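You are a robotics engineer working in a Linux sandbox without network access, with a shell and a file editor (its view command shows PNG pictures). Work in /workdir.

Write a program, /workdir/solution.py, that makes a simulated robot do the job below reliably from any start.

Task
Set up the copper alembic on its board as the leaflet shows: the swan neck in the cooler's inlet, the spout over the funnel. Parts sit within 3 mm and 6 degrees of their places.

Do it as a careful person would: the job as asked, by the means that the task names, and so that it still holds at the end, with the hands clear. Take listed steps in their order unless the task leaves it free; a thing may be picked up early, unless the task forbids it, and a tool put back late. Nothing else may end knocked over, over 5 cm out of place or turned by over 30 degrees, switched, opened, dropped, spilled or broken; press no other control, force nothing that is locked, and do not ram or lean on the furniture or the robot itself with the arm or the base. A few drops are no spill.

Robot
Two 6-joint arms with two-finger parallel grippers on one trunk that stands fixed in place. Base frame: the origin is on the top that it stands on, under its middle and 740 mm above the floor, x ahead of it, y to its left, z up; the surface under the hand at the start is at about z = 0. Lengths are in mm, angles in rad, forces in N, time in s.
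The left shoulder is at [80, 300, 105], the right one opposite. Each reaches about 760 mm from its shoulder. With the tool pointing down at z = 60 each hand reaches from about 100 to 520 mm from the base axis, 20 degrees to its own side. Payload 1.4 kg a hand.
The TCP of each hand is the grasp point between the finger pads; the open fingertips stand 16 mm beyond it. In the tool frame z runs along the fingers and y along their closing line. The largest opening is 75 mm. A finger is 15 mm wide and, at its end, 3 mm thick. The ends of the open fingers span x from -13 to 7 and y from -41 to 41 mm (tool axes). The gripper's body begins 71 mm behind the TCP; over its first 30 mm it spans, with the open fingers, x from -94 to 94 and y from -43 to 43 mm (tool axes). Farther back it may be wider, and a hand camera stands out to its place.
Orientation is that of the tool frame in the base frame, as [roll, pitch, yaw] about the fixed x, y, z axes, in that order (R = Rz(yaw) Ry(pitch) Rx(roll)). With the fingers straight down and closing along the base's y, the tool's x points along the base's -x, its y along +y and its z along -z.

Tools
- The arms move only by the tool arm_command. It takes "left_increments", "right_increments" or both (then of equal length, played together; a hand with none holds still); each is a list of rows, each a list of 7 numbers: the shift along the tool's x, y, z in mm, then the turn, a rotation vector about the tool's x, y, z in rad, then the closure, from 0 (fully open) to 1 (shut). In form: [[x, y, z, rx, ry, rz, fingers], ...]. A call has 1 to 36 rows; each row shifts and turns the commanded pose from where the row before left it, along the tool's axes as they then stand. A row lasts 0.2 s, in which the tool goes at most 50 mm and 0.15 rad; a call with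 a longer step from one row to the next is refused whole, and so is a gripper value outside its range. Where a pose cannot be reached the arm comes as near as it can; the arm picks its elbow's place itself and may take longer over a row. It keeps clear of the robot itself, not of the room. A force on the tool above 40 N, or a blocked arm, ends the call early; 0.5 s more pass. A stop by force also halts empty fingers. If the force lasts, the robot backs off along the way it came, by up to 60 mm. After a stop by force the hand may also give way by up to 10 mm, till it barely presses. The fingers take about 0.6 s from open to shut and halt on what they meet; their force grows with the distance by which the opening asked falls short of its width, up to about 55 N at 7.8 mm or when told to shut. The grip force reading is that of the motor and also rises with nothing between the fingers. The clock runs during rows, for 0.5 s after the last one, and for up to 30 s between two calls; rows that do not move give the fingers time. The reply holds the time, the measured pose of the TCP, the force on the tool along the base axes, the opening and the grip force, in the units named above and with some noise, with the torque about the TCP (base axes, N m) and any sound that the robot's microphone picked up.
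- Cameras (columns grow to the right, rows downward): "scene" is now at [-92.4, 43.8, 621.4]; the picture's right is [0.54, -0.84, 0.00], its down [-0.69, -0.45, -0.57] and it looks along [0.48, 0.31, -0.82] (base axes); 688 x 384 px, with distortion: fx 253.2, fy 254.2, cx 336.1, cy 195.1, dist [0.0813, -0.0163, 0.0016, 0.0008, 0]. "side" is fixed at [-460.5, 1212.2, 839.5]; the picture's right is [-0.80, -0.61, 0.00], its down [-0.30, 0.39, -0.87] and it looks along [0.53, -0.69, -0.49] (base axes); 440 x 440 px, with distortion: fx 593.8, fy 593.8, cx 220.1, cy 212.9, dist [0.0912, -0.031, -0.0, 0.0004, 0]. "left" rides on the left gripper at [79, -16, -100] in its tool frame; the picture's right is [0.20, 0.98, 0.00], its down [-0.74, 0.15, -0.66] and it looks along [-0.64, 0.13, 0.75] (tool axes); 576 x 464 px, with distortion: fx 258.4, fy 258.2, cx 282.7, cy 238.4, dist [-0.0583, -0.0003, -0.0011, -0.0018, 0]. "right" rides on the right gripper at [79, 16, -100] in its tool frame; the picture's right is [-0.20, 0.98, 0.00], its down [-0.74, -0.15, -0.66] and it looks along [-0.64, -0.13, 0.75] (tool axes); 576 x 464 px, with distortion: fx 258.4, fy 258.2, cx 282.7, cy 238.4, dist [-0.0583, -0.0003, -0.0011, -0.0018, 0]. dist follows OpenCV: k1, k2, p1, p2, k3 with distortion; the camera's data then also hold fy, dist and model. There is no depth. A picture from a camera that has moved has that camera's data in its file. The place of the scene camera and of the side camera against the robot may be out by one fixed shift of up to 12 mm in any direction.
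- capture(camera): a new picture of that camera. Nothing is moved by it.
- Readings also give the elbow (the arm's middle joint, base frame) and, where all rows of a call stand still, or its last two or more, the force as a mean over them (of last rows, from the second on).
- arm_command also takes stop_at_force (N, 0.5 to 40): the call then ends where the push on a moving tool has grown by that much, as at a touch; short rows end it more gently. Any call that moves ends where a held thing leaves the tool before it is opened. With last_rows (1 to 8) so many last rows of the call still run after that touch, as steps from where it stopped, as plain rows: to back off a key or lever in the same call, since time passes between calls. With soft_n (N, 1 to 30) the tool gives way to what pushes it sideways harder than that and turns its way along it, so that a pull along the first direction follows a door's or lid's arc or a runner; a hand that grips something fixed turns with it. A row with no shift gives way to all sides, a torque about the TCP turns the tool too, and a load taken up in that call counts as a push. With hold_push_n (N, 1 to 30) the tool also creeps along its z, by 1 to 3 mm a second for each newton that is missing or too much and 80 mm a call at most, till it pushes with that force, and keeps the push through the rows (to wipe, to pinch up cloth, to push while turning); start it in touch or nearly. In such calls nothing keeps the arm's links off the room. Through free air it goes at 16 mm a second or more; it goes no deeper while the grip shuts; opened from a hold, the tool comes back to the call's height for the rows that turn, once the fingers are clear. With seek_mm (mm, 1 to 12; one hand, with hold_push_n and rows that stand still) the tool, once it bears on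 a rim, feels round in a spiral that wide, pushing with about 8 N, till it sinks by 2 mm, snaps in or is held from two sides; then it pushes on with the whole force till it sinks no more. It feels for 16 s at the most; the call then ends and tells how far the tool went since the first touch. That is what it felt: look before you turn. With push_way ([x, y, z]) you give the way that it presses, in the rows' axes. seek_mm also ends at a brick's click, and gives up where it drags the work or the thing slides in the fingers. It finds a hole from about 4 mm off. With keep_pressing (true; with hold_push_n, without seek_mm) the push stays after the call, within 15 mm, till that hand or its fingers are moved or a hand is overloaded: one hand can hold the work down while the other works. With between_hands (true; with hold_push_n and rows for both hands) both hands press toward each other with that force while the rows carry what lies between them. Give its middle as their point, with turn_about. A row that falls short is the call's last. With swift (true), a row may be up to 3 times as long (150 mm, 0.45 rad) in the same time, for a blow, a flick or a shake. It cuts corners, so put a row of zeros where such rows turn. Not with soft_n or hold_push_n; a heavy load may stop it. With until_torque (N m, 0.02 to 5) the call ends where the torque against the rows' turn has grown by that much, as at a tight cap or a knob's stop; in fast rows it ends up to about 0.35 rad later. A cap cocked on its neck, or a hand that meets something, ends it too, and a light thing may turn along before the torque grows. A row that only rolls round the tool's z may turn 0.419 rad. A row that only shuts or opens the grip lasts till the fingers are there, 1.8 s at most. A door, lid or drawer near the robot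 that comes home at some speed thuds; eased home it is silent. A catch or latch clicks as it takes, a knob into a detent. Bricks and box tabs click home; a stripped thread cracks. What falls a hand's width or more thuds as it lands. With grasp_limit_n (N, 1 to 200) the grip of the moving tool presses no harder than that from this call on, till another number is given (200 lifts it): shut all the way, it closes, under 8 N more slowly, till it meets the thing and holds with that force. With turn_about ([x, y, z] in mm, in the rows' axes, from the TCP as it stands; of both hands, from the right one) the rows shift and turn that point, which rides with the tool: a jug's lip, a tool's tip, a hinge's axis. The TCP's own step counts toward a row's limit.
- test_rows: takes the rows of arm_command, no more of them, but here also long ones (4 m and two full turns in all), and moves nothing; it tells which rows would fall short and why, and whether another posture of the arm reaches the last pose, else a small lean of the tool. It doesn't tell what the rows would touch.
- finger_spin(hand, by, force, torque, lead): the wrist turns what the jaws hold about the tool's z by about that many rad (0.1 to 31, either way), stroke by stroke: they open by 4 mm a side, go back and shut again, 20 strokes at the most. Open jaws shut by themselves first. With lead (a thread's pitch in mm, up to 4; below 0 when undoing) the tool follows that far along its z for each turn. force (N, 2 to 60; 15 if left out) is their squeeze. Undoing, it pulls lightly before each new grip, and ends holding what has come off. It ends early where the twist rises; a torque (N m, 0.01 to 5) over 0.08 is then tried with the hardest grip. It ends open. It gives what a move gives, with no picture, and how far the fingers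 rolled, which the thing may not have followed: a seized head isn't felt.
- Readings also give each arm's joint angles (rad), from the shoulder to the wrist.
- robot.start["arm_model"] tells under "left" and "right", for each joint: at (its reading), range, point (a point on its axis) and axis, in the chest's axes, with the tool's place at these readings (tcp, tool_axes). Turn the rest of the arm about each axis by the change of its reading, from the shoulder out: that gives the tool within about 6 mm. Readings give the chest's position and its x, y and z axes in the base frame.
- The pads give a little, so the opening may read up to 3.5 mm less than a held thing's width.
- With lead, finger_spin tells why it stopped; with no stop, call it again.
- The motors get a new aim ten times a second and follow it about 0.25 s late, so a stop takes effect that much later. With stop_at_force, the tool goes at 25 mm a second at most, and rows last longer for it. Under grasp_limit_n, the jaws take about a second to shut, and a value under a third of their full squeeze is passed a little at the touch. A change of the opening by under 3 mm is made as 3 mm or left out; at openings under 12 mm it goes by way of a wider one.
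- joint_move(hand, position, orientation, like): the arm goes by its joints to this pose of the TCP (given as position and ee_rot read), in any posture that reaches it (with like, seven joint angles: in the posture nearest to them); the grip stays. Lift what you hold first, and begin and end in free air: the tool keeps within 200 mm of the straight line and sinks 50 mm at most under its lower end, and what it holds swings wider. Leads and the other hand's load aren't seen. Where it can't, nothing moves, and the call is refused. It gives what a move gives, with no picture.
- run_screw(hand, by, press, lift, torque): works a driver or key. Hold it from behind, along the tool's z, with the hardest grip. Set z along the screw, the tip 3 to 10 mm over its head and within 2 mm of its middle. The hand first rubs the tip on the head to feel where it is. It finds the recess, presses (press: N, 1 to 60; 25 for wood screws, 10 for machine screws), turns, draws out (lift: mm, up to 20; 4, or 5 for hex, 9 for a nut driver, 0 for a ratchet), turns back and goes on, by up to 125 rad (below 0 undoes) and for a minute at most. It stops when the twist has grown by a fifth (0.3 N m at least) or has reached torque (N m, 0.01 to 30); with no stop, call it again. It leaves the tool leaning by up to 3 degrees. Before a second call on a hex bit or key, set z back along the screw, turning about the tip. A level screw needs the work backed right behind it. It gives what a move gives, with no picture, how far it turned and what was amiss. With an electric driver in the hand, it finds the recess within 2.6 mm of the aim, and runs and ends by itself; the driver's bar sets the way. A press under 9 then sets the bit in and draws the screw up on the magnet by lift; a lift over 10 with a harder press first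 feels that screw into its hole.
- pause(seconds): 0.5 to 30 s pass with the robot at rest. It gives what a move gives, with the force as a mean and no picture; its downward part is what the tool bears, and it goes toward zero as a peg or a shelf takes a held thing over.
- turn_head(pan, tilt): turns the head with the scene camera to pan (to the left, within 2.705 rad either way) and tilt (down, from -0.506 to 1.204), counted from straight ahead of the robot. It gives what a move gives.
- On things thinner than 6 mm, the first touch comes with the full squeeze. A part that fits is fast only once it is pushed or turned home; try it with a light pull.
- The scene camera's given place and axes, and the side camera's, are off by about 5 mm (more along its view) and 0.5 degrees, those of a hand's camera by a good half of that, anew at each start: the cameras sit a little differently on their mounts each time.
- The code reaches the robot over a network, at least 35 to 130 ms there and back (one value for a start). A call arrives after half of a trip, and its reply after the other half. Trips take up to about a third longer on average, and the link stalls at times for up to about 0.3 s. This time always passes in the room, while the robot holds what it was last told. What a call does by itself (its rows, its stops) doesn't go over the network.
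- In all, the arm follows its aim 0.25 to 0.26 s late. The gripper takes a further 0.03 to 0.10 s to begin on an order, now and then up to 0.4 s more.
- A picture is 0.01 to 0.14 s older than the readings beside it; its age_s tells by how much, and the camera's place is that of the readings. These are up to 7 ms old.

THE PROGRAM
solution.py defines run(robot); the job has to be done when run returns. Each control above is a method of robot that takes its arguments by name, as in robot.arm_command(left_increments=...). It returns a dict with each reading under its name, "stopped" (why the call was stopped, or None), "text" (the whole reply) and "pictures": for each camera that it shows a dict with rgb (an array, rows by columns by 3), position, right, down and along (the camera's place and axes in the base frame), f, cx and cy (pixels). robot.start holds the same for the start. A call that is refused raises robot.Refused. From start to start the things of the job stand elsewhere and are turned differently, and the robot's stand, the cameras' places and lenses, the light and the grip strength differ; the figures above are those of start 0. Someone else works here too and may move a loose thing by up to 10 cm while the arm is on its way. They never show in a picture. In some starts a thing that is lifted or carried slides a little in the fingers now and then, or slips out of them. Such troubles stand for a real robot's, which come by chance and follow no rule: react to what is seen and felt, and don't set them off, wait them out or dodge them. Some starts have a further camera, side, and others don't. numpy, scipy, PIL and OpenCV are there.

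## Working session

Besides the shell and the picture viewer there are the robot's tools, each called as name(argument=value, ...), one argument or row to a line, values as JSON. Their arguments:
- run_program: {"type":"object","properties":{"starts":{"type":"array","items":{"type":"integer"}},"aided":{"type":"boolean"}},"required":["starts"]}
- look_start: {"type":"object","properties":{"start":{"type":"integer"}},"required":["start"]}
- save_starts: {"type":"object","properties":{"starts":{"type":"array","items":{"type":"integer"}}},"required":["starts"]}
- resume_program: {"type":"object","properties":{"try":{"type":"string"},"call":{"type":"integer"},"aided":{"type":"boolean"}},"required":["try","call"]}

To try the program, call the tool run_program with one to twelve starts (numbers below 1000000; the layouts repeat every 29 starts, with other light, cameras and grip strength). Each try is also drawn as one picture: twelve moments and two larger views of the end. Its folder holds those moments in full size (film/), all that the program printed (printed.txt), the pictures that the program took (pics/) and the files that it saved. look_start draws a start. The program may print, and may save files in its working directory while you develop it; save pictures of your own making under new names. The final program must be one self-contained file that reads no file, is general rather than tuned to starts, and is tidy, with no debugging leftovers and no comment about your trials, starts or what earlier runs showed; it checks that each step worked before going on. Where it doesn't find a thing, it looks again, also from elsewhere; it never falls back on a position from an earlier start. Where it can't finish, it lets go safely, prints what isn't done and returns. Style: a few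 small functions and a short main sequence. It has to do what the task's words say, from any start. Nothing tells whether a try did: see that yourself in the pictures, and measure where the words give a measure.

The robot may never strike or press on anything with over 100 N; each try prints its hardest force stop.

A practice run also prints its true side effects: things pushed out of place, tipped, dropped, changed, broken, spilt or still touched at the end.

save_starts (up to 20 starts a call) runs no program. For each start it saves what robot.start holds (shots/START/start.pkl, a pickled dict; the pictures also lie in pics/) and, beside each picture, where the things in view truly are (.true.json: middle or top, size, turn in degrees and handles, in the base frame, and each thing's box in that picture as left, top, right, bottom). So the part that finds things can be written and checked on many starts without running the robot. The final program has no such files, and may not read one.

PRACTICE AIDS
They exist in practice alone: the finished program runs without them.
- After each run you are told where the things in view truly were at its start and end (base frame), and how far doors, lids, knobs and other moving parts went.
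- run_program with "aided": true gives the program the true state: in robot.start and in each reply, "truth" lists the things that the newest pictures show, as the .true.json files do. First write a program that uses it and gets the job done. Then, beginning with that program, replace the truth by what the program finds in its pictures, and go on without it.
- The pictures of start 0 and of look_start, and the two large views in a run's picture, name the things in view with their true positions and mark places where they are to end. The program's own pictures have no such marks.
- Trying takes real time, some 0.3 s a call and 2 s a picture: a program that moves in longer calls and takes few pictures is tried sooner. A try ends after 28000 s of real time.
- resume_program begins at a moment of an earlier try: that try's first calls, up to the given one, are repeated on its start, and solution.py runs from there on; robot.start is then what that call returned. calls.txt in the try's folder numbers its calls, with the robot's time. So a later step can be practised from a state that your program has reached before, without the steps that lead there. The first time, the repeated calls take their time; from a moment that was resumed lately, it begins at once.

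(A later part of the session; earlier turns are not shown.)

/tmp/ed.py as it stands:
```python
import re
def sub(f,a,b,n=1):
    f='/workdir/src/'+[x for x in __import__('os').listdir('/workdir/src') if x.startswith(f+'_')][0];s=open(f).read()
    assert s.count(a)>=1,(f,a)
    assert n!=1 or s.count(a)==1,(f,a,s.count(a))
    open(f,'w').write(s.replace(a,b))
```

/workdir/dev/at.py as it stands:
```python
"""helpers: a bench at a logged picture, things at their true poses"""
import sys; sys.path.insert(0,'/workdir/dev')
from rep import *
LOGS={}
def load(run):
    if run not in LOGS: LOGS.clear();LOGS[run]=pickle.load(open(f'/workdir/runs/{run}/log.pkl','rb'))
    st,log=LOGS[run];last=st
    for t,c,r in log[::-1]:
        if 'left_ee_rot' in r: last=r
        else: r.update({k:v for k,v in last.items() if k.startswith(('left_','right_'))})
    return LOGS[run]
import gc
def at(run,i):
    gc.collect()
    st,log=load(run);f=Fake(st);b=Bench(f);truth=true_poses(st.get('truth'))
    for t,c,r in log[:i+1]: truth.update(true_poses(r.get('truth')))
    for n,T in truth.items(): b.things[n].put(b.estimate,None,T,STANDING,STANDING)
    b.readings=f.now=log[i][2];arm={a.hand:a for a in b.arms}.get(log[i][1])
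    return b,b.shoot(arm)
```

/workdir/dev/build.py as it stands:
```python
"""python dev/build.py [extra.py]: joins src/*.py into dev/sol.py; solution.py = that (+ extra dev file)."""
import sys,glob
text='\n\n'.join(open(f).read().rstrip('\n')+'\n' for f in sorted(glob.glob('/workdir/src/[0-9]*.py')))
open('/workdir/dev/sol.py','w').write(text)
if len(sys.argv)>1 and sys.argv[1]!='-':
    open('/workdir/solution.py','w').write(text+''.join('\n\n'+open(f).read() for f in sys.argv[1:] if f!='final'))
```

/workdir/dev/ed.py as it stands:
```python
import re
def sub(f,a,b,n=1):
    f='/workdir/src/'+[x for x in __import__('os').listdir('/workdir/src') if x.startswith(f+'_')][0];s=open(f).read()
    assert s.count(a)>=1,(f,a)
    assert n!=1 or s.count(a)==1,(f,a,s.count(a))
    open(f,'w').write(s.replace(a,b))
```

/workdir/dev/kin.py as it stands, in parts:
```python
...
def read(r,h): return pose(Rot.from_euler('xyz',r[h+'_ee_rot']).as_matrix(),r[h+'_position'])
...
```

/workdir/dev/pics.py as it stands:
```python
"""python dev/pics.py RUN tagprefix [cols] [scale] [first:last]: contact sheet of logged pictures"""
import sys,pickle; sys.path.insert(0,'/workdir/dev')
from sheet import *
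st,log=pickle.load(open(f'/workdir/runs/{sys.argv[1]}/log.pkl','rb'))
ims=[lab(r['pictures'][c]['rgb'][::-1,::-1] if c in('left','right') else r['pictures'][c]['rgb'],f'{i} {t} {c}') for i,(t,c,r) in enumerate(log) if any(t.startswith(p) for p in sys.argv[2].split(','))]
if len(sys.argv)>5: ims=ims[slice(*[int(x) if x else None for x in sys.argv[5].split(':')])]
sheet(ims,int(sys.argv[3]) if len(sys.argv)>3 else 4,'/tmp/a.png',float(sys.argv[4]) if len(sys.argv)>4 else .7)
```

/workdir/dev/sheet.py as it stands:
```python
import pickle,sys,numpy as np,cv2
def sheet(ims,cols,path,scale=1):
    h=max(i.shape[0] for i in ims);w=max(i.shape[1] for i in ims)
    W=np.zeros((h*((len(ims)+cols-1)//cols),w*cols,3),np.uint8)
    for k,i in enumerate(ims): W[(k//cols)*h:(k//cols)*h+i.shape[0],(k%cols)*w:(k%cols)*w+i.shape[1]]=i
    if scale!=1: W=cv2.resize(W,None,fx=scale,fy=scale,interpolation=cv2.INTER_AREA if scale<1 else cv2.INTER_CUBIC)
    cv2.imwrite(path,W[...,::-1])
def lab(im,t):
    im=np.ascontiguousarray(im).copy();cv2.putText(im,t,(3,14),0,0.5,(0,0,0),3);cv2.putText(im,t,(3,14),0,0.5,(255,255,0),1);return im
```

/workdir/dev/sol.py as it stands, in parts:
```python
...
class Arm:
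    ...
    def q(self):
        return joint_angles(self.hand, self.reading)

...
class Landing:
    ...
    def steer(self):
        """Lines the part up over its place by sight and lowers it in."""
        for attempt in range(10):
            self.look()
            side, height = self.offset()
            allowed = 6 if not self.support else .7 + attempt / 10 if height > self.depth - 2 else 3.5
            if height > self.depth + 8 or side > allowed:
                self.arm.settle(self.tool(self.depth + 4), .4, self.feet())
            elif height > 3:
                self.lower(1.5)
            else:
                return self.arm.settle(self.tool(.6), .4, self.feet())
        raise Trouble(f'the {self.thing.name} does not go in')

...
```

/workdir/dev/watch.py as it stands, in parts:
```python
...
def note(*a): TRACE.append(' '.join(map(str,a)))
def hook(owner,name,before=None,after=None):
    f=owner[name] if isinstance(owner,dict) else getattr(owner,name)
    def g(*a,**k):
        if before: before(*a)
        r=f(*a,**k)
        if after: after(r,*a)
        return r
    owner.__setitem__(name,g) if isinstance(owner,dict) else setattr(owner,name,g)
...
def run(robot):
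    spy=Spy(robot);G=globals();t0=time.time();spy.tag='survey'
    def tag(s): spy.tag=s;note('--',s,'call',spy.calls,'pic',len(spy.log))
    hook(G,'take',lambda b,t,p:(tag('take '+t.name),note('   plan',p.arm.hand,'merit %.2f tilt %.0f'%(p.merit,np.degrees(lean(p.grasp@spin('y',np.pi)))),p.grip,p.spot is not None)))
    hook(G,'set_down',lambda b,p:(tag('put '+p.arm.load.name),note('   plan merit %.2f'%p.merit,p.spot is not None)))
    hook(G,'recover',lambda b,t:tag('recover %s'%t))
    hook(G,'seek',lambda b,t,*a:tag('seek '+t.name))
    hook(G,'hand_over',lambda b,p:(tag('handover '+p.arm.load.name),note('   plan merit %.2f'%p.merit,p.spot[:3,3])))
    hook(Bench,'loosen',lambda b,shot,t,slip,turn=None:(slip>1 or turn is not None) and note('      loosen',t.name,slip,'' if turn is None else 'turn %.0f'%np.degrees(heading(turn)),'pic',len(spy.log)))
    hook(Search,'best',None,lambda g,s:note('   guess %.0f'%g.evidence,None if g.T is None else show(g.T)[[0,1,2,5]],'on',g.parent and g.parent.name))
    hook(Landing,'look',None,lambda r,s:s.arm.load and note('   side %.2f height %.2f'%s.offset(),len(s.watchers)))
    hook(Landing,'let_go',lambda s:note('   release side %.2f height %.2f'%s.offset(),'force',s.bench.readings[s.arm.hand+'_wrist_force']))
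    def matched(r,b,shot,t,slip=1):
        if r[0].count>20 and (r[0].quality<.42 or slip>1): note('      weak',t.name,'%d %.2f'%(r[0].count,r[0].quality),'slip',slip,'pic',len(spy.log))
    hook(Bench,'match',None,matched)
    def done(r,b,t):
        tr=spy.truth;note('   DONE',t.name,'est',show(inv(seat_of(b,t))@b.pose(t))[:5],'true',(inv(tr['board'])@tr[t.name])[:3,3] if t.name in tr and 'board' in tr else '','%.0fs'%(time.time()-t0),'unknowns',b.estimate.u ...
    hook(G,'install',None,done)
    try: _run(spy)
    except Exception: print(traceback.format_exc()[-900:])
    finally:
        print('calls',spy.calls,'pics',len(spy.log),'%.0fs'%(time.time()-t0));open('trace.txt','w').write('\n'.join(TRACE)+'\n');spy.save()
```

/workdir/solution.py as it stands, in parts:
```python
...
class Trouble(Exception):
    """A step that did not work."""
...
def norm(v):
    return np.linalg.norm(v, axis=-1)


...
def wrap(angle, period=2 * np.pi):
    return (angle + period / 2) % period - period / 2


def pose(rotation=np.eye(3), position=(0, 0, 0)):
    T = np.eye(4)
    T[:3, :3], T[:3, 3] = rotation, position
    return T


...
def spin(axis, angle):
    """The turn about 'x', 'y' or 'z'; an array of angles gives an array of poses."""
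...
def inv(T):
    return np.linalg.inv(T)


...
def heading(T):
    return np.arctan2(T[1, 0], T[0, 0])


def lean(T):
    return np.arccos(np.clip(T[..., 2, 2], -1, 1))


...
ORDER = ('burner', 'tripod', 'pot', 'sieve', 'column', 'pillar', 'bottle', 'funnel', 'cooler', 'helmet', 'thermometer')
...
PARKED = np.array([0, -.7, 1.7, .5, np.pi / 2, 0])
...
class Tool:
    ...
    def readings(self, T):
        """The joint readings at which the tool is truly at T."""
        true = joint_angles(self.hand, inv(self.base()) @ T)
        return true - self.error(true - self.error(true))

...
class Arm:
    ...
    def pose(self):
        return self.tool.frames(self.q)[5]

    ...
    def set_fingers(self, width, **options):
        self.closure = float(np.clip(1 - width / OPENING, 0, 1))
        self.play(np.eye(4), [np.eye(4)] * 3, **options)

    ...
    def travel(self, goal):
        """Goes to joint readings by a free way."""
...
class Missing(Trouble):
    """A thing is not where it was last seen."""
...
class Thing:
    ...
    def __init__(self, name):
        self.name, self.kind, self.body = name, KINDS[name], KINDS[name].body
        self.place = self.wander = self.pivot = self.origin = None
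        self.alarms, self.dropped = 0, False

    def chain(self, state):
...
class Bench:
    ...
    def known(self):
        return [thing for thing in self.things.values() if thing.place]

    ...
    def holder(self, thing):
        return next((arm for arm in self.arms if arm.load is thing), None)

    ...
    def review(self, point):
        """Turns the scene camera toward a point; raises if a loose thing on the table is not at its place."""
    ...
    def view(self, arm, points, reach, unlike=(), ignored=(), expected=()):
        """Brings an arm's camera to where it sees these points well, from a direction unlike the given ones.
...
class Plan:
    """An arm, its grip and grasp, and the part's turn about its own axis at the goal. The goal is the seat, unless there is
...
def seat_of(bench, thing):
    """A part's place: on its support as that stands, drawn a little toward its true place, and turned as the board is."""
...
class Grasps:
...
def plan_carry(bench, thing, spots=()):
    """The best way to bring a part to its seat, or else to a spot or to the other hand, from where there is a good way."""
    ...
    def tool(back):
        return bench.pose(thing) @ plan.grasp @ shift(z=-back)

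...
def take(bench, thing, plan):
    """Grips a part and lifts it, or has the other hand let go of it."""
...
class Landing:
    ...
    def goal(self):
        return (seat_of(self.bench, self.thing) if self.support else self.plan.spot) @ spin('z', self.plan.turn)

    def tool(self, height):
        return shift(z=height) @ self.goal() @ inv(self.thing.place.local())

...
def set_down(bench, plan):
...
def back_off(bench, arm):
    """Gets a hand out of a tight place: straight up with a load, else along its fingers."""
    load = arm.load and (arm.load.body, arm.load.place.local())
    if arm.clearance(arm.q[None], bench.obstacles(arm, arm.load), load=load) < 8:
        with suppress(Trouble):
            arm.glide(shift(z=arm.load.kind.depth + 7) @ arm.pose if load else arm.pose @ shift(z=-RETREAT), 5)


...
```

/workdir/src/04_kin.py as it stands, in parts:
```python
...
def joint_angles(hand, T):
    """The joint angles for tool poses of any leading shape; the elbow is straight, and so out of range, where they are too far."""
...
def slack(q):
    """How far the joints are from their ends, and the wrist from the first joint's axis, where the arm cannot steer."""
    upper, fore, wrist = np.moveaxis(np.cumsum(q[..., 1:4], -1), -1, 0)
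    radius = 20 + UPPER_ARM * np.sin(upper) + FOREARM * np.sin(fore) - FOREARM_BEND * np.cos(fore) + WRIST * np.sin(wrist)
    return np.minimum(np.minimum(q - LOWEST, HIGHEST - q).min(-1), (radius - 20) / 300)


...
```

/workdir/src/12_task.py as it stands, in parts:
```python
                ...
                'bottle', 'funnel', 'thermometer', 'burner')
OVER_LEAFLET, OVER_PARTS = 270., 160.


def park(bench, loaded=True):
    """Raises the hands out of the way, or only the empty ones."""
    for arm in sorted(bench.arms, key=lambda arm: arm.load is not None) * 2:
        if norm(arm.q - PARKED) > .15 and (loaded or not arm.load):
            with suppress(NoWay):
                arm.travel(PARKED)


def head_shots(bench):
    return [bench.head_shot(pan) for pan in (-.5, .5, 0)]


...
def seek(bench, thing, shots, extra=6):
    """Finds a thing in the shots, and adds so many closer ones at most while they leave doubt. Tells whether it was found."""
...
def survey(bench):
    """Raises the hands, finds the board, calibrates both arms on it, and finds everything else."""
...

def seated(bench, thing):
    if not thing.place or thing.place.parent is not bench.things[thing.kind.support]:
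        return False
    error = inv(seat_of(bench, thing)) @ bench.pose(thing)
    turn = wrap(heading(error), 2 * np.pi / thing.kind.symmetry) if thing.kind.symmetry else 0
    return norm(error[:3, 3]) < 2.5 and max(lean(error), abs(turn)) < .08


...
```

```bash
cd /workdir; cat > /tmp/e.py <<'E'
import sys; sys.path.insert(0,'/workdir/dev')
from ed import sub
sub('08',"        self.alarms, self.dropped = 0, False\n","        self.alarms, self.attempts, self.dropped, self.installed = 0, 0, False, False\n")
sub('11',"allowed = 6 if not self.support else","allowed = 6 if self.goal()[2, 3] < 3 else")
sub('12',"""            with suppress(NoWay):
                arm.travel(PARKED)
""","""            with suppress(NoWay, Blocked):
                arm.travel(PARKED)
""")
sub('12',"""        with suppress(NoWay):
            bench.view(arm, spokes""","""        with suppress(NoWay, Blocked):
            bench.view(arm, spokes""")
s=open('/workdir/src/12_task.py').read()
s=s[:s.index('def seated(')]+'''def on_support(thing):
    return bool(thing.place and thing.place.parent) and thing.place.parent.name == thing.kind.support


def seated(bench, thing):
    if not on_support(thing):
        return False
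    error = inv(seat_of(bench, thing)) @ bench.pose(thing)
    turn = wrap(heading(error), 2 * np.pi / thing.kind.symmetry) if thing.kind.symmetry else 0
    return norm(error[:3, 3]) < 2.5 and max(lean(error), abs(turn)) < .08


def find_again(bench, thing):
    """Looks for a thing that has moved or fallen, and for the parts that fell with it."""
    thing.dropped |= thing.installed
    seek(bench, thing, head_shots(bench))
    if thing.installed and not on_support(thing):
        thing.installed = False
        for other in [other for other in bench.known() if other.place.parent is thing]:
            find_again(bench, other)


def recover(bench, trouble):
    """Clears the hands after something went wrong, and looks for what is missing."""
    lost = [trouble.thing] if isinstance(trouble, Missing) and not bench.holder(trouble.thing) else []
    for arm in sorted(bench.arms, key=lambda arm: arm.load is not None):
        if arm.load:
            arm.set_fingers(0)
        if arm.load and arm.width < 3:
            lost.append(arm.load)
            arm.load.place, arm.load.dropped, arm.load = None, True, None
        back_off(bench, arm)
    park(bench, loaded=bool(lost))
    for thing in lost:
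        find_again(bench, thing)


def put_back(bench, but=None):
    """Sets a held part down where it came from."""
    for arm in bench.arms:
        if arm.load and arm.load is not but:
            set_down(bench, Plan(0., arm, None, None, spot=arm.load.origin))


def advance(bench, thing):
    """Takes a part unless it is held, and brings it to its seat, to a spare spot or into the other hand."""
    if not thing.place:
        raise Missing(thing)
    first = None
    if not bench.holder(thing):
        bench.review(bench.pose(thing)[:3, 3])
        first = plan_carry(bench, thing)
        take(bench, thing, first)
    plan = plan_carry(bench, thing, [first.spot] if first and first.spot is not None and not first.then else [])
    if first and first.spot is None and plan.spot is not None:
        first.arm.shunned.append(first.arm.tool.readings(seat_of(bench, thing) @ spin('z', first.turn) @ first.grasp))
    (hand_over if plan.then else set_down)(bench, plan)
    park(bench, loaded=False)


def work_on(bench, thing):
    """Makes one attempt at seating a part, and clears up after what goes wrong."""
    if thing.attempts == ATTEMPTS:
        raise Trouble(f'the {thing.name} could not be seated')
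    for arm in bench.arms if not thing.attempts else ():
        arm.shunned.clear()
    thing.attempts += 1
    try:
        put_back(bench, but=thing)
        advance(bench, thing)
    except Trouble as trouble:
        print(f'{thing.name}: {trouble}')
        with suppress(Blocked):
            recover(bench, trouble)
    thing.installed = seated(bench, thing)


def parts_left(bench):
    return [bench.things[name] for name in ORDER if not bench.things[name].installed]


def run(robot):
    bench = Bench(robot)
    try:
        survey(bench)
        while parts_left(bench):
            work_on(bench, parts_left(bench)[0])
        print('The alembic is set up.')
    except Trouble as trouble:
        print(f'Stopped: {trouble}. Not in place:', ', '.join(thing.name for thing in parts_left(bench)))
    with suppress(Trouble):
        put_back(bench)
    park(bench)
'''
s=s.replace("OVER_LEAFLET, OVER_PARTS = 270., 160.\n","OVER_LEAFLET, OVER_PARTS, ATTEMPTS = 270., 160., 14\n")
open('/workdir/src/12_task.py','w').write(s)
w=open('/workdir/dev/watch.py').read()
w=w.replace("        tr=spy.truth;note(","        tr=spy.truth;t.installed and note(").replace("hook(G,'install',None,done)","hook(G,'work_on',None,done)")
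open('/workdir/dev/watch.py','w').write(w)
E
python /tmp/e.py; python dev/build.py dev/watch.py; python -c "import ast;ast.parse(open('/workdir/solution.py').read())"
```

```text
(no output)
```

run_program(
  starts=[124,131,122,123,126,127],
  aided=true,
)

```text
start 124: the program ran to its end; ended at 1028 s after 682 calls; force stops 0; side effects: cs helmet is still touched; picture: runs/025_start124/film.png
truly, at the start (base frame, mm): still board middle [263.0, -337.0, 12.0], turned 0.0 degrees; spirit burner middle [81.0, -124.0, 26.0], turned 104.0 degrees; burner tripod middle [360.0, -29.0, 40.0], turned -129.0 degrees; copper pot middle [114.0, 118.0, 46.0], turned 62.0 degrees; herb sieve middle [329.0, 102.0, 21.0], turned -21.0 degrees; herb column middle [308.0, -184.0, 31.0], turned -38.0 degrees; cooler pillar middle [467.0, -643.0, 84.0], turned -83.0 degrees; receiver bottle middle [329.0, -509.0, 30.0], turned -122.0 degrees; small funnel middle [219.0, -532.0, 42.0], turned -78.0 degrees; coil cooler middle [321.0, -683.0, 50.0], turned -162.0 degrees; swan neck helmet middle [486.0, -594.0, 52.0], turned -58.0 degrees; still thermometer middle [231.0, -590.0, 58.0], turned -78.0 degrees; essence phial middle [369.0, 275.0, 38.0], turned -90.0 degrees; essence phial middle [369.0, 335.0, 38.0], turned -90.0 degrees; essence phial middle [369.0, 215.0, 38.0], turned -90.0 degrees; essence phial middle [307.0, 275.0, 38.0], turned -90.0 degrees
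truly, at the end (base frame, mm): still board middle [263.0, -337.0, 12.0], turned 0.0 degrees; spirit burner middle [193.0, -318.0, 41.0], turned -166.0 degrees; burner tripod middle [193.0, -318.0, 51.0], turned 120.0 degrees; copper pot middle [193.0, -318.0, 129.0], turned -37.0 degrees; herb sieve middle [193.0, -317.0, 180.0], turned -91.0 degrees; herb column middle [193.0, -318.0, 197.0], turned -67.0 degrees; cooler pillar middle [338.0, -317.0, 67.0], turned -110.0 degrees; receiver bottle middle [339.0, -373.0, 45.0], turned -22.0 degrees; small funnel middle [339.0, -374.0, 77.0], turned -100.0 degrees; coil cooler middle [338.0, -332.0, 163.0], turned 1.0 degrees; swan neck helmet middle [502.0, 23.0, 42.0], turned 12.0 degrees; still thermometer middle [231.0, -590.0, 58.0], turned -78.0 degrees; stepped side middle [430.0, 215.0, 92.0], turned 180.0 degrees; stepped side middle [495.0, 215.0, 92.0], turned 180.0 degrees; essence phial middle [369.0, 215.0, 38.0], turned -90.0 degrees; essence phial middle [307.0, 215.0, 38.0], turned -90.0 degrees
cooler: the cooler is not seen
helmet: the helmet does not go in
Traceback (most recent call last):
  File "solution.py", line 2020, in run
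    try: _run(spy)
         ~~~~^^^^^
  File "solution.py", line 1948, in run
    work_on(bench, parts_left(bench)[0])
    ~~~~~~~^^^^^^^^^^^^^^^^^^^^^^^^^^^^^
  File "solution.py", line 1997, in g
    r=f(*a,**k)
  File "solution.py", line 1936, in work_on
    thing.installed = seated(bench, thing)
                      ~~~~~~^^^^^^^^^^^^^^
  File "solution.py", line 1867, in seated
    if not on_support(thing):
           ~~~~~~~~~~^^^^^^^
  File "solution.py", line 1863, in on_support
    return bool(thing.place and thing.place.parent) and thing.place.parent.name == thing.kind.support
                                                        ^^^^^^^^^^^^^^^^^^^^^^^
AttributeError: 'Tool' object has no attribute 'name'

calls 682 pics 170 922s

start 131: the program ran to its end; ended at 1201 s after 750 calls; force stops 0; side effects: none; picture: runs/025_start131/film.png
truly, at the start (base frame, mm): still board middle [293.0, -206.0, 12.0], turned -5.0 degrees; spirit burner middle [48.0, -88.0, 26.0], turned -83.0 degrees; burner tripod middle [247.0, 23.0, 40.0], turned -117.0 degrees; copper pot middle [174.0, 164.0, 46.0], turned 81.0 degrees; herb sieve middle [486.0, 120.0, 21.0], turned 61.0 degrees; herb column middle [380.0, 54.0, 31.0], turned -47.0 degrees; cooler pillar middle [314.0, -480.0, 84.0], turned -108.0 degrees; receiver bottle middle [76.0, -440.0, 30.0], turned 9.0 degrees; small funnel middle [201.0, -366.0, 42.0], turned -88.0 degrees; coil cooler middle [121.0, -615.0, 50.0], turned -52.0 degrees; swan neck helmet middle [492.0, -656.0, 30.0], turned -38.0 degrees; still thermometer middle [204.0, -426.0, 58.0], turned -88.0 degrees; stepped side middle [430.0, 315.0, 92.0], turned 180.0 degrees; essence phial middle [369.0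, 315.0, 38.0], turned -90.0 degrees; stepped side middle [495.0, 315.0, 92.0], turned 180.0 degrees; essence phial middle [307.0, 315.0, 38.0], turned -90.0 degrees
truly, at the end (base frame, mm): still board middle [293.0, -206.0, 12.0], turned -5.0 degrees; spirit burner middle [225.0, -179.0, 41.0], turned 71.0 degrees; burner tripod middle [225.0, -179.0, 51.0], turned -126.0 degrees; copper pot middle [225.0, -179.0, 129.0], turned 46.0 degrees; herb column middle [224.0, -179.0, 197.0], turned -82.0 degrees; cooler pillar middle [369.0, -193.0, 67.0], turned -36.0 degrees; receiver bottle middle [364.0, -251.0, 45.0], turned -28.0 degrees; small funnel middle [363.0, -250.0, 77.0], turned 25.0 degrees; coil cooler middle [367.0, -210.0, 163.0], turned -6.0 degrees; swan neck helmet middle [285.0, -185.0, 240.0], turned -5.0 degrees; still thermometer middle [225.0, -179.0, 298.0], turned 18.0 degrees; stepped side middle [430.0, 315.0, 92.0], turned 180.0 degrees; essence phial middle [307.0, 315.0, 38.0], turned -90.0 degrees; essence phial middle [369.0, 315.0, 38.0], turned -90.0 degrees; essence phial middle [307.0, 375.0, 38.0], turned -90.0 degrees; essence phial middle [369.0, 375.0, 38.0], turned -90.0 degrees
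tripod: the tripod is not seen
bottle: the arm cannot take that pose
   [639 take helmet] stopped in row 6 (right hand): the held thing left the tool; the commanded pose is now the measured one
helmet: stopped in row 6 (right hand): the held thing left the tool; the commanded pose is now the measured one
The alembic is set up.
calls 750 pics 185 1032s

start 122: the program ran to its end; ended at 1112 s after 730 calls; force stops 0; side effects: none; picture: runs/025_start122/film.png
truly, at the start (base frame, mm): still board middle [345.0, -196.0, 12.0], turned -120.0 degrees; spirit burner middle [95.0, -81.0, 26.0], turned 50.0 degrees; burner tripod middle [290.0, 46.0, 40.0], turned -104.0 degrees; copper pot middle [145.0, 104.0, 46.0], turned -67.0 degrees; herb sieve middle [348.0, 165.0, 21.0], turned 44.0 degrees; herb column middle [547.0, 89.0, 31.0], turned -28.0 degrees; cooler pillar middle [429.0, -550.0, 84.0], turned -91.0 degrees; receiver bottle middle [198.0, -449.0, 30.0], turned -110.0 degrees; small funnel middle [311.0, -422.0, 42.0], turned -65.0 degrees; coil cooler middle [206.0, -549.0, 50.0], turned -86.0 degrees; swan neck helmet middle [455.0, -505.0, 52.0], turned -66.0 degrees; still thermometer middle [336.0, -476.0, 58.0], turned -65.0 degrees; stepped side middle [430.0, 315.0, 92.0], turned 180.0 degrees; essence phial middle [369.0, 315.0, 38.0], turned -90.0 degrees; stepped side middle [495.0, 315.0, 92.0], turned 180.0 degrees; essence phial middle [307.0, 315.0, 38.0], turned -90.0 degrees
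truly, at the end (base frame, mm): still board middle [344.0, -196.0, 12.0], turned -120.0 degrees; spirit burner middle [396.0, -145.0, 41.0], turned -20.0 degrees; burner tripod middle [397.0, -145.0, 51.0], turned -120.0 degrees; copper pot middle [397.0, -144.0, 129.0], turned -117.0 degrees; herb sieve middle [397.0, -144.0, 180.0], turned 14.0 degrees; herb column middle [397.0, -145.0, 197.0], turned -17.0 degrees; cooler pillar middle [324.0, -270.0, 67.0], turned -50.0 degrees; receiver bottle middle [275.0, -243.0, 45.0], turned -17.0 degrees; small funnel middle [275.0, -242.0, 77.0], turned -40.0 degrees; coil cooler middle [310.0, -262.0, 163.0], turned -120.0 degrees; swan neck helmet middle [367.0, -198.0, 240.0], turned -120.0 degrees; still thermometer middle [397.0, -145.0, 298.0], turned 1.0 degrees; stepped side middle [430.0, 315.0, 92.0], turned 180.0 degrees; essence phial middle [307.0, 315.0, 38.0], turned -90.0 degrees; essence phial middle [369.0, 315.0, 38.0], turned -90.0 degrees; glass rest middle [323.0, -449.0, 20.0], turned -65.0 degrees
The alembic is set up.
calls 730 pics 183 959s

start 123: the program ran to its end; ended at 1249 s after 882 calls; force stops 0; side effects: none; picture: runs/025_start123/film.png
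truly, at the start (base frame, mm): still board middle [345.0, 93.0, 12.0], turned 92.0 degrees; spirit burner middle [205.0, 392.0, 26.0], turned 79.0 degrees; burner tripod middle [360.0, 303.0, 40.0], turned -102.0 degrees; copper pot middle [330.0, 471.0, 46.0], turned -50.0 degrees; herb sieve middle [493.0, 455.0, 21.0], turned 175.0 degrees; herb column middle [200.0, 288.0, 31.0], turned 132.0 degrees; cooler pillar middle [416.0, -220.0, 84.0], turned -91.0 degrees; receiver bottle middle [142.0, -25.0, 30.0], turned -115.0 degrees; small funnel middle [142.0, -129.0, 42.0], turned -70.0 degrees; coil cooler middle [270.0, -265.0, 50.0], turned -110.0 degrees; swan neck helmet middle [443.0, -175.0, 52.0], turned -66.0 degrees; still thermometer middle [162.0, -185.0, 58.0], turned -70.0 degrees; helmet rest middle [417.0, -165.0, 20.0], turned -91.0 degrees; leaflet middle [591.0, 122.0, 133.0], turned -91.0 degrees; stepped side middle [430.0, 615.0, 92.0], turned 180.0 degrees; glass rest middle [152.0, -157.0, 20.0], turned -70.0 degrees
truly, at the end (base frame, mm): still board middle [345.0, 93.0, 12.0], turned 92.0 degrees; spirit burner middle [328.0, 23.0, 41.0], turned 170.0 degrees; burner tripod middle [327.0, 23.0, 51.0], turned -148.0 degrees; copper pot middle [327.0, 22.0, 129.0], turned -126.0 degrees; herb sieve middle [328.0, 23.0, 180.0], turned 47.0 degrees; herb column middle [327.0, 23.0, 197.0], turned 95.0 degrees; cooler pillar middle [322.0, 167.0, 67.0], turned -48.0 degrees; receiver bottle middle [378.0, 170.0, 45.0], turned -49.0 degrees; small funnel middle [378.0, 170.0, 77.0], turned -20.0 degrees; coil cooler middle [338.0, 167.0, 163.0], turned 92.0 degrees; swan neck helmet middle [326.0, 83.0, 240.0], turned 92.0 degrees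; still thermometer middle [328.0, 23.0, 298.0], turned -37.0 degrees
The alembic is set up.
calls 882 pics 204 1061s

start 126: the program ran to its end; ended at 1199 s after 783 calls; force stops 0; side effects: none; picture: runs/025_start126/film.png
truly, at the start (base frame, mm): still board middle [350.0, -229.0, 12.0], turned -98.0 degrees; spirit burner middle [161.0, -244.0, 26.0], turned -38.0 degrees; burner tripod middle [259.0, 36.0, 40.0], turned -115.0 degrees; copper pot middle [118.0, -70.0, 46.0], turned -80.0 degrees; herb sieve middle [205.0, 185.0, 21.0], turned 81.0 degrees; herb column middle [467.0, 108.0, 31.0], turned -41.0 degrees; cooler pillar middle [383.0, -578.0, 84.0], turned -91.0 degrees; receiver bottle middle [145.0, -406.0, 30.0], turned 157.0 degrees; small funnel middle [245.0, -422.0, 42.0], turned -107.0 degrees; coil cooler middle [129.0, -570.0, 50.0], turned 12.0 degrees; swan neck helmet middle [410.0, -533.0, 52.0], turned -66.0 degrees; still thermometer middle [228.0, -479.0, 58.0], turned -107.0 degrees; stepped side middle [430.0, 315.0, 92.0], turned 180.0 degrees; essence phial middle [369.0, 315.0, 38.0], turned -90.0 degrees; stepped side middle [495.0, 315.0, 92.0], turned 180.0 degrees; essence phial middle [307.0, 315.0, 38.0], turned -90.0 degrees
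truly, at the end (base frame, mm): still board middle [350.0, -229.0, 12.0], turned -98.0 degrees; spirit burner middle [380.0, -162.0, 41.0], turned 81.0 degrees; burner tripod middle [379.0, -163.0, 51.0], turned -97.0 degrees; copper pot middle [380.0, -163.0, 129.0], turned -128.0 degrees; herb sieve middle [380.0, -163.0, 180.0], turned 32.0 degrees; herb column middle [380.0, -163.0, 197.0], turned -60.0 degrees; cooler pillar middle [359.0, -306.0, 67.0], turned -55.0 degrees; receiver bottle middle [303.0, -297.0, 45.0], turned 138.0 degrees; small funnel middle [303.0, -297.0, 77.0], turned -78.0 degrees; coil cooler middle [342.0, -304.0, 163.0], turned -98.0 degrees; swan neck helmet middle [371.0, -223.0, 240.0], turned -98.0 degrees; still thermometer middle [379.0, -163.0, 298.0], turned -8.0 degrees; stepped side middle [430.0, 315.0, 92.0], turned 180.0 degrees; essence phial middle [307.0, 315.0, 38.0], turned -90.0 degrees; essence phial middle [369.0, 315.0, 38.0], turned -90.0 degrees; essence phial middle [307.0, 375.0, 38.0], turned -90.0 degrees
The alembic is set up.
calls 783 pics 189 1052s

start 127: the program ran to its end; ended at 624 s after 364 calls; force stops 0; side effects: cs pillar is still touched; picture: runs/025_start127/film.png
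truly, at the start (base frame, mm): still board middle [265.0, -223.0, 12.0], turned -172.0 degrees; spirit burner middle [49.0, -131.0, 26.0], turned -29.0 degrees; burner tripod middle [287.0, -27.0, 40.0], turned -100.0 degrees; copper pot middle [207.0, 162.0, 46.0], turned 49.0 degrees; herb sieve middle [348.0, 145.0, 21.0], turned 87.0 degrees; herb column middle [414.0, -74.0, 31.0], turned -93.0 degrees; cooler pillar middle [429.0, -491.0, 84.0], turned -90.0 degrees; receiver bottle middle [318.0, -453.0, 30.0], turned 68.0 degrees; small funnel middle [172.0, -370.0, 42.0], turned -68.0 degrees; coil cooler middle [353.0, -600.0, 50.0], turned 29.0 degrees; swan neck helmet middle [595.0, -484.0, 30.0], turned -7.0 degrees; still thermometer middle [195.0, -426.0, 58.0], turned -68.0 degrees; essence phial middle [307.0, 315.0, 38.0], turned -90.0 degrees; essence phial middle [245.0, 315.0, 38.0], turned -90.0 degrees; essence phial middle [369.0, 315.0, 38.0], turned -90.0 degrees; essence phial middle [307.0, 375.0, 38.0], turned -90.0 degrees
truly, at the end (base frame, mm): still board middle [265.0, -223.0, 12.0], turned -172.0 degrees; spirit burner middle [337.0, -233.0, 41.0], turned -112.0 degrees; burner tripod middle [337.0, -233.0, 51.0], turned -172.0 degrees; copper pot middle [337.0, -233.0, 129.0], turned -16.0 degrees; herb sieve middle [337.0, -233.0, 180.0], turned 45.0 degrees; herb column middle [336.0, -233.0, 197.0], turned -108.0 degrees; cooler pillar middle [192.0, -254.0, 115.0], turned -42.0 degrees; receiver bottle middle [318.0, -453.0, 30.0], turned 68.0 degrees; small funnel middle [172.0, -370.0, 42.0], turned -68.0 degrees; coil cooler middle [353.0, -600.0, 50.0], turned 29.0 degrees; swan neck helmet middle [595.0, -484.0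, 30.0], turned -7.0 degrees; still thermometer middle [195.0, -426.0, 58.0], turned -68.0 degrees; glass rest middle [184.0, -398.0, 20.0], turned -68.0 degrees; helmet rest middle [429.0, -436.0, 20.0], turned -90.0 degrees; leaflet middle [576.0, -146.0, 133.0], turned -90.0 degrees; stepped side middle [430.0, 315.0, 92.0], turned 180.0 degrees
   [49 put burner] stopped in row 8 (right hand): the held thing left the tool; the commanded pose is now the measured one
burner: stopped in row 8 (right hand): the held thing left the tool; the commanded pose is now the measured one
pillar: the arm cannot take that pose
Traceback (most recent call last):
  File "solution.py", line 2020, in run
    try: _run(spy)
         ~~~~^^^^^
  File "solution.py", line 1948, in run
    work_on(bench, parts_left(bench)[0])
    ~~~~~~~^^^^^^^^^^^^^^^^^^^^^^^^^^^^^
  File "solution.py", line 1997, in g
    r=f(*a,**k)
  File "solution.py", line 1936, in work_on
    thing.installed = seated(bench, thing)
                      ~~~~~~^^^^^^^^^^^^^^
  File "solution.py", line 1867, in seated
    if not on_support(thing):
           ~~~~~~~~~~^^^^^^^
  File "solution.py", line 1863, in on_support
    return bool(thing.place and thing.place.parent) and thing.place.parent.name == thing.kind.support
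                                                        ^^^^^^^^^^^^^^^^^^^^^^^
AttributeError: 'Tool' object has no attribute 'name'

calls 364 pics 102 586s
```

```bash
cd /workdir; cat > /tmp/e.py <<'E'
import sys; sys.path.insert(0,'/workdir/dev')
from ed import sub
sub('12','''def on_support(thing):
    return bool(thing.place and thing.place.parent) and thing.place.parent.name == thing.kind.support
''','''def on_support(bench, thing):
    return thing.place is not None and thing.place.parent is bench.things[thing.kind.support]
''')
sub('12',"    if not on_support(thing):\n        return False","    if not on_support(bench, thing):\n        return False")
sub('12',"and not on_support(thing):","and not on_support(bench, thing):")
E
python /tmp/e.py; python dev/build.py dev/watch.py
sed -n '/take cooler/,$p' runs/025_start124/trace.txt | cut -c1-140 | tail -62; echo; sed -n '/take pillar/,$p' runs/025_start127/trace.txt | cut -c1-140; sed -n '/take bottle/,/take funnel/p' runs/025_start131/trace.txt | cut -c1-140;  grep test_rows runs/025_start127/calls.txt | tail -2 | cut -c1-300
```

```text
-- take cooler call 477 pic 124
   plan right merit 0.43 tilt 28 Grip(y=0, z=64, width=58, opening=75.0, merit=1.0, roll=0.0) True
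      weak cooler 263 0.19 slip 3 pic 126
      weak cooler 265 0.19 slip 1 pic 126
      weak cooler 263 0.19 slip 5 pic 126
-- recover the cooler is not seen call 485 pic 126
-- seek cooler call 493 pic 129
   guess 21 [ 347.7 -749.3    0.  -165.3] on None
   guess 47 [ 346.5 -751.     0.  -166.2] on None
-- take cooler call 498 pic 131
   plan right merit 0.40 tilt 28 Grip(y=0, z=64, width=58, opening=75.0, merit=1.0, roll=0.0) True
      weak cooler 269 0.58 slip 3 pic 133
      weak cooler 359 0.56 slip 3 pic 134
      weak cooler 417 0.57 slip 3 pic 135
      weak cooler 398 0.61 slip 3 pic 136
-- put cooler call 525 pic 136
   plan merit 0.46 True
      weak cooler 398 0.63 slip 3 pic 137
   side 3.73 height 41.17 1
      weak cooler 401 0.60 slip 3 pic 138
   side 0.13 height 15.45 1
      weak cooler 400 0.61 slip 3 pic 139
   side 1.50 height 0.71 1
   release side 0.32 height 0.70 force [-0.1, 1.6, -1.9]
      weak cooler 405 0.59 slip 3 pic 140
-- take cooler call 551 pic 141
   plan right merit 0.83 tilt 28 Grip(y=0, z=64, width=58, opening=75.0, merit=1.0, roll=0.0) False
      weak cooler 264 0.67 slip 3 pic 143
      weak cooler 310 0.62 slip 3 pic 144
      weak cooler 361 0.60 slip 3 pic 145
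      weak cooler 337 0.61 slip 3 pic 146
-- put cooler call 570 pic 146
   plan merit 0.95 False
      weak cooler 337 0.60 slip 3 pic 148
      weak cooler 97 0.66 slip 3 pic 148
   side 12.74 height 35.16 2
      weak cooler 334 0.62 slip 3 pic 150
      weak cooler 130 0.70 slip 3 pic 150
   side 0.37 height 16.51 2
      weak cooler 334 0.63 slip 3 pic 152
      weak cooler 126 0.62 slip 3 pic 152
   side 0.48 height 1.09 2
   release side 0.54 height 0.47 force [0.2, 0.4, -2.8]
      weak cooler 351 0.63 slip 3 pic 154
      weak cooler 173 0.69 slip 3 pic 154
   DONE cooler est [ 0.6  0.1 -0.  -0.4 -0.9] true [ 74.7  20.8 113. ] 842s unknowns 350
-- take helmet call 617 pic 155
   plan right merit 0.30 tilt 49 Grip(y=0, z=70, width=21, opening=44, merit=1.0, roll=0.0) True
-- put helmet call 633 pic 160
   plan merit 0.33 True
   side 1.59 height 44.24 1
   side 1.77 height 14.81 1
   side 1.10 height 15.15 1
   side 1.21 height 17.25 1
   side 1.11 height 15.24 1
   side 0.79 height 14.71 1
   side 1.18 height 14.02 1
   side 0.88 height 15.07 1
   side 1.60 height 12.61 1
   side 0.96 height 11.97 1
-- recover the helmet does not go in call 681 pic 170

-- take pillar call 346 pic 97
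   plan right merit 0.87 tilt 21 Grip(y=0, z=102, width=32, opening=62, merit=1.0, roll=0.0) False
-- put pillar call 360 pic 102
   plan merit 0.86 False
-- recover the arm cannot take that pose call 363 pic 102
-- take bottle call 433 pic 103
   plan right merit 0.52 tilt 14 Grip(y=0, z=32, width=40, opening=68, merit=1.0, roll=0.0) False
-- recover the arm cannot take that pose call 438 pic 104
-- take bottle call 441 pic 105
   plan right merit 0.46 tilt 21 Grip(y=0, z=32, width=40, opening=68, merit=1.0, roll=0.0) False
-- put bottle call 455 pic 109
   plan merit 0.75 False
   side 7.62 height 42.69 2
      weak bottle 115 0.51 slip 5 pic 113
   side 1.71 height 9.84 2
      weak bottle 116 0.40 slip 5 pic 115
   side 0.30 height 13.86 2
      weak bottle 88 0.26 slip 5 pic 117
   side 0.58 height 1.08 2
   release side 0.25 height 0.37 force [1.7, -0.3, 0.4]
   DONE bottle est [ 0.5 -1.2  0.7  0.1  0.5] true [ 74.7 -38.6  15. ] 728s unknowns 284
-- take funnel call 502 pic 120
351 604.6 s test_rows
363 622.4 s test_rows
```

```bash
cd /workdir; export OMP_NUM_THREADS=1; ulimit -v 1900000; timeout 100 python dev/pics.py 025_start124 "put helmet" 3 1 0:10:4; ls runs/025_start124/film | tail -4; sed -n 634,662p runs/025_start124/calls.txt | cut -c1-150 | head -30; cat > /tmp/t.py <<'E'
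import sys; sys.path.insert(0,'/workdir/dev')
from at import *
st,log=load('025_start124')
for t,c,r in log[160:]:
    T=pose(Rotation.from_euler('xyz',r['right_ee_rot']).as_matrix(),r['right_position']);q=joint_angles('right',T)
    print(r['right_position'],q.round(2),slack(q).round(2),r['right_wrist_force'],[(x['centre'],x['tilt']) for x in r['truth'] if 'swan' in x['name']])
E
timeout 100 python /tmp/t.py
```

```text
08_737s.png
09_786s.png
10_902s.png
11_1028s.png
634 985.4 s arm_command
635 988.6 s arm_command
636 990.3 s arm_command
637 992.5 s arm_command
638 992.5 s test_rows
639 992.6 s capture
640 994.8 s arm_command
641 995.6 s arm_command
642 996.3 s arm_command
643 997.1 s arm_command
644 997.8 s arm_command
645 998.6 s arm_command
646 999.4 s arm_command
647 999.4 s capture
648 1000.8 s arm_command
649 1001.8 s arm_command
650 1002.5 s arm_command
651 1002.5 s capture
652 1004.0 s arm_command
653 1004.9 s arm_command
654 1005.7 s arm_command
655 1005.7 s capture
656 1007.1 s arm_command
657 1008.2 s arm_command
658 1009.0 s arm_command
659 1009.0 s capture
660 1010.4 s arm_command
661 1011.4 s arm_command
662 1012.1 s arm_command
[437.3, 9.9, 115.3] [ 0.68  0.22  1.88  0.1   1.54 -0.02] 1.17 [-0.9, -1.4, -1.8] [([501.0, 22.0, 75.0], 6)]
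[437.1, 9.6, 85.9] [ 0.68  0.25  1.97 -0.03  1.54 -0.02] 1.09 [-0.8, 0.7, -2.0] [([500.0, 23.0, 46.0], 6)]
[436.8, 10.6, 85.7] [ 0.68  0.25  1.98 -0.05  1.54 -0.01] 1.08 [-0.2, -0.2, -2.9] [([500.0, 23.0, 46.0], 6)]
[438.3, 11.0, 87.3] [ 0.68  0.25  1.97 -0.05  1.55 -0.01] 1.08 [-1.1, -1.5, -2.6] [([502.0, 23.0, 48.0], 6)]
[437.0, 11.3, 85.8] [ 0.68  0.25  1.98 -0.05  1.54 -0.01] 1.08 [-2.0, -1.8, -1.3] [([501.0, 24.0, 46.0], 6)]
[438.0, 10.2, 85.4] [ 0.68  0.25  1.97 -0.05  1.54 -0.02] 1.08 [-0.4, -0.6, -1.9] [([501.0, 24.0, 46.0], 6)]
[438.1, 10.0, 84.5] [ 0.68  0.25  1.98 -0.06  1.54 -0.01] 1.07 [1.4, 1.0, 0.2] [([501.0, 24.0, 45.0], 6)]
[438.0, 11.4, 85.2] [ 0.68  0.25  1.98 -0.06  1.54 -0.01] 1.07 [-0.8, -1.0, -1.6] [([502.0, 25.0, 46.0], 6)]
[437.0, 11.3, 83.2] [ 0.68  0.26  1.98 -0.06  1.54 -0.02] 1.07 [-1.5, -1.4, -2.6] [([500.0, 25.0, 44.0], 6)]
[437.8, 10.0, 82.6] [ 0.68  0.26  1.98 -0.06  1.54 -0.02] 1.07 [-1.4, -1.6, -1.0] [([500.0, 24.0, 43.0], 6)]
```

```bash
cd /workdir; python - <<'E'
import glob,re
for f in sorted(glob.glob('runs/02[35]*/trace.txt')):
    out=[];cur=None
    for l in open(f):
        if l.startswith('-- '):
            if cur: out.append(cur)
            cur=[l.split()[2][:4],0,''] if l.startswith('-- put') else None
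        elif cur and l.startswith('   side'): cur[1]+=1
        elif cur and l.startswith('   release'): cur[2]='/%.1f'%float(l.split()[4])
    if cur: out.append(cur)
    print(f[5:17],' '.join('%s%d%s'%tuple(c) for c in out[:16]))
E
sed -n '/put cooler/,/DONE/p' runs/025_start123/trace.txt | grep -v weak | head -30
```

```text
023_start102 burn5/0.3 trip0 trip4/0.0 pot4/0.8 siev3/0.7 colu5/0.8 pill6/0.2
023_start104 burn4/0.2 trip5/0.1 pot7/1.3 siev3/0.7 colu5/0.5 pill4/1.2 bott6/1.2 funn4/-0.1 cool3/0.7 helm0 helm3/0.8 ther3/0.5
023_start110 burn3/0.5 trip4/0.5 pot3/0.3 siev4/0.1 colu3/1.1 pill8/1.1 bott10/0.7 funn4/1.0 cool3/0.6 helm4/0.6 helm3/0.9 ther3/0.6
023_start89/ burn3/0.7 trip4/0.1 pot4/0.7 siev3/0.9 colu3/0.5 pill3/-0.7 bott7/0.6 funn4/-0.1 cool4/0.4 helm5/0.3 ther3/0.5
023_start91/ burn4/0.7 trip4/0.2 pot3/0.2 siev3/0.4 colu4/-0.0 pill4/-0.1 bott7/0.5 funn4/0.8 cool5/0.3 helm5/0.9 helm6/1.9 ther4/0.8
023_start95/ burn3/1.2 trip4/0.1 pot3/0.2 siev3/0.5 colu3/1.2 pill5/0.7 bott3/0.6 funn3/1.0 cool4/0.6 cool5/0.5 helm4/-0.5 helm6/-0.8 helm10 helm4/0.4 helm3/0.1 helm7/0.8
025_start122 burn4/1.0 trip6/0.1 pot3/0.4 siev3/1.0 colu3/1.1 pill4/0.5 bott3/0.6 funn3/0.0 cool4/0.7 helm3/0.4 ther4/1.1
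025_start123 burn3/0.1 trip6/0.6 pot4/0.3 siev3/2.2 colu4/0.8 pill6/1.1 bott4/0.1 funn3/0.1 cool5/0.7 cool4/0.3 helm5/0.3 helm4/1.1 ther4/0.8
025_start124 burn3/0.4 trip3/0.8 pot3/0.5 siev3/0.6 colu3/0.1 pill3/0.6 bott6/1.0 funn3/0.6 cool3/0.7 cool3/0.5 helm10
025_start126 burn4/1.4 trip4/0.4 pot3/0.8 siev3/0.7 colu3/0.4 pill3/0.5 bott6/0.6 funn4/0.9 cool6/1.5 cool4/0.9 helm4/0.7 ther4/0.1
025_start127 burn0 burn4/0.6 trip3/0.1 pot3/0.7 siev4/0.3 colu3/0.8 pill0
025_start131 burn3/0.7 trip3/0.9 pot3/0.3 siev4/1.2 colu5/0.7 pill4/0.5 bott4/0.4 funn3/0.4 cool4/0.7 helm3/1.9 ther3/0.6
-- put cooler call 588 pic 138
   plan merit 0.46 True
   side 11.54 height 53.64 1
   side 0.41 height 13.36 1
   side 0.54 height 12.35 1
   side 1.04 height 3.69 1
   side 0.72 height 1.83 1
   release side 0.17 height 0.72 force [0.5, 1.2, -1.6]
-- take cooler call 627 pic 145
   plan left merit 0.74 tilt 28 Grip(y=0, z=64, width=58, opening=75.0, merit=1.0, roll=0.0) False
-- put cooler call 647 pic 150
   plan merit 0.87 False
   side 1.96 height 43.20 2
   side 1.65 height 16.08 2
   side 0.44 height 16.19 2
   side 0.78 height 1.21 2
   release side 0.34 height 0.30 force [-0.3, -0.1, -2.6]
   DONE cooler est [ 0.  -0.3 -0.2 -0.9 -0.2] true [ 74.2  20.2 113. ] 893s unknowns 362
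```

```bash
cd /workdir; for r in 023_start110 023_start89 023_start91 025_start124 025_start126 023_start104; do echo $r; sed -n '/put bottle/,/DONE/p' runs/$r/trace.txt | grep -v "weak\|plan\|--" | sed 's/ *side/ |/; s/height//; s/ 2$//; s/force.*//; s/ *loosen/ L/' | tr '\n' ' ' | cut -c1-420; echo; done; for r in 023_start110 025_start123 023_start102; do echo $r;  sed -n '/put pillar/,/DONE/p' runs/$r/trace.txt | grep -v "weak\|plan\|--" | sed 's/ *side/ |/; s/height//; s/ 2$//; s/force.*//; s/ *loosen/ L/' | tr '\n' ' ' | cut -c1-420; echo; done;  export OMP_NUM_THREADS=1; ulimit -v 1900000; timeout 100 python dev/pics.py 023_start110 "put bottle" 4 .85 0:12
```

```text
023_start110
 | 3.25  41.19  L bottle 5  pic 116  | 4.16  17.60  | 1.09  11.52  | 1.89  13.43  | 0.84  11.43  | 1.39  10.66  | 1.40  10.21  | 1.08  11.74  | 0.98  6.49  | 0.39  1.83    release | 0.34  0.74     DONE bottle est [-0.1 -0.5  0.5 -0.1 -0. ] true [ 74.8 -37.9  15. ] 681s unknowns 284 

023_start89
 | 3.44  39.82  | 1.65  10.14  | 1.73  13.51  | 1.48  10.88  | 0.59  11.06  | 0.09  5.62  | 1.01  1.90    release | 0.36  0.57     DONE bottle est [ 0.2 -1.1  0.6 -0.1  0.2] true [ 74.6 -38.3  15. ] 667s unknowns 290 

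023_start91
 | 4.57  43.47  L bottle 5  pic 116  | 0.66  9.61  | 1.55  9.84  | 1.89  13.16  | 0.30  11.21  | 1.10  7.34  | 2.13  2.63    release | 0.23  0.48     DONE bottle est [ 0.5 -0.2  0.6 -0.4  0.2] true [ 76. -37.  15.] 755s unknowns 314 

025_start124
 | 3.08  41.81  | 0.45  11.97  | 3.61  9.23  | 2.87  12.74  | 0.61  11.02  | 2.75  0.94    release | 0.26  1.02     DONE bottle est [ 0.1 -0.1  0.6 -0.2  1.2] true [ 76. -36.  15.] 626s unknowns 290 

025_start126
 | 2.24  42.04  | 0.83  10.25  | 0.50  12.08  | 0.70  3.12  | 1.26  3.05  | 1.03  0.40    release | 0.26  0.61     DONE bottle est [-0.5  0.8  0.3 -0.8 -0.2] true [ 73.9 -37.1  15. ] 680s unknowns 290 

023_start104
 | 1.66  40.26  | 1.90  10.53  | 1.86  13.32  | 1.97  10.53  | 0.47  11.02  | 2.68  2.89    release | 0.19  1.20     DONE bottle est [-0.3  0.7  0.5  0.6 -0.8] true [ 74.2 -35.9  15. ] 789s unknowns 302 

023_start110
 | 6.21  56.76  | 1.75  13.68  | 0.68  17.85  | 1.72  21.94  | 1.66  20.00  | 1.96  14.47  | 0.95  18.40  | 0.19  1.08    release | 0.19  1.08     DONE pillar est [-0.3  0.5  0.3 -0.1  0.1] true [74.8 20.3  9. ] 594s unknowns 260 

025_start123
 | 6.37  48.54  | 1.48  15.27  | 0.93  17.52  | 1.05  17.49  | 0.60  19.90  | 0.56  0.24    release | 0.16  1.05     DONE pillar est [-0.1 -0.3  0.4 -0.1 -0.2] true [74.8 20.4  9. ] 630s unknowns 260 

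023_start102
 | 2.60  51.83  | 0.96  18.90  | 1.10  18.46  | 0.48  18.25  | 0.56  14.97  | 0.67  1.71    release | 0.12  0.22     DONE pillar est [0.4 0.1 0.3 0.1 0. ] true [74.6 19.6  9. ] 758s unknowns 296 
```

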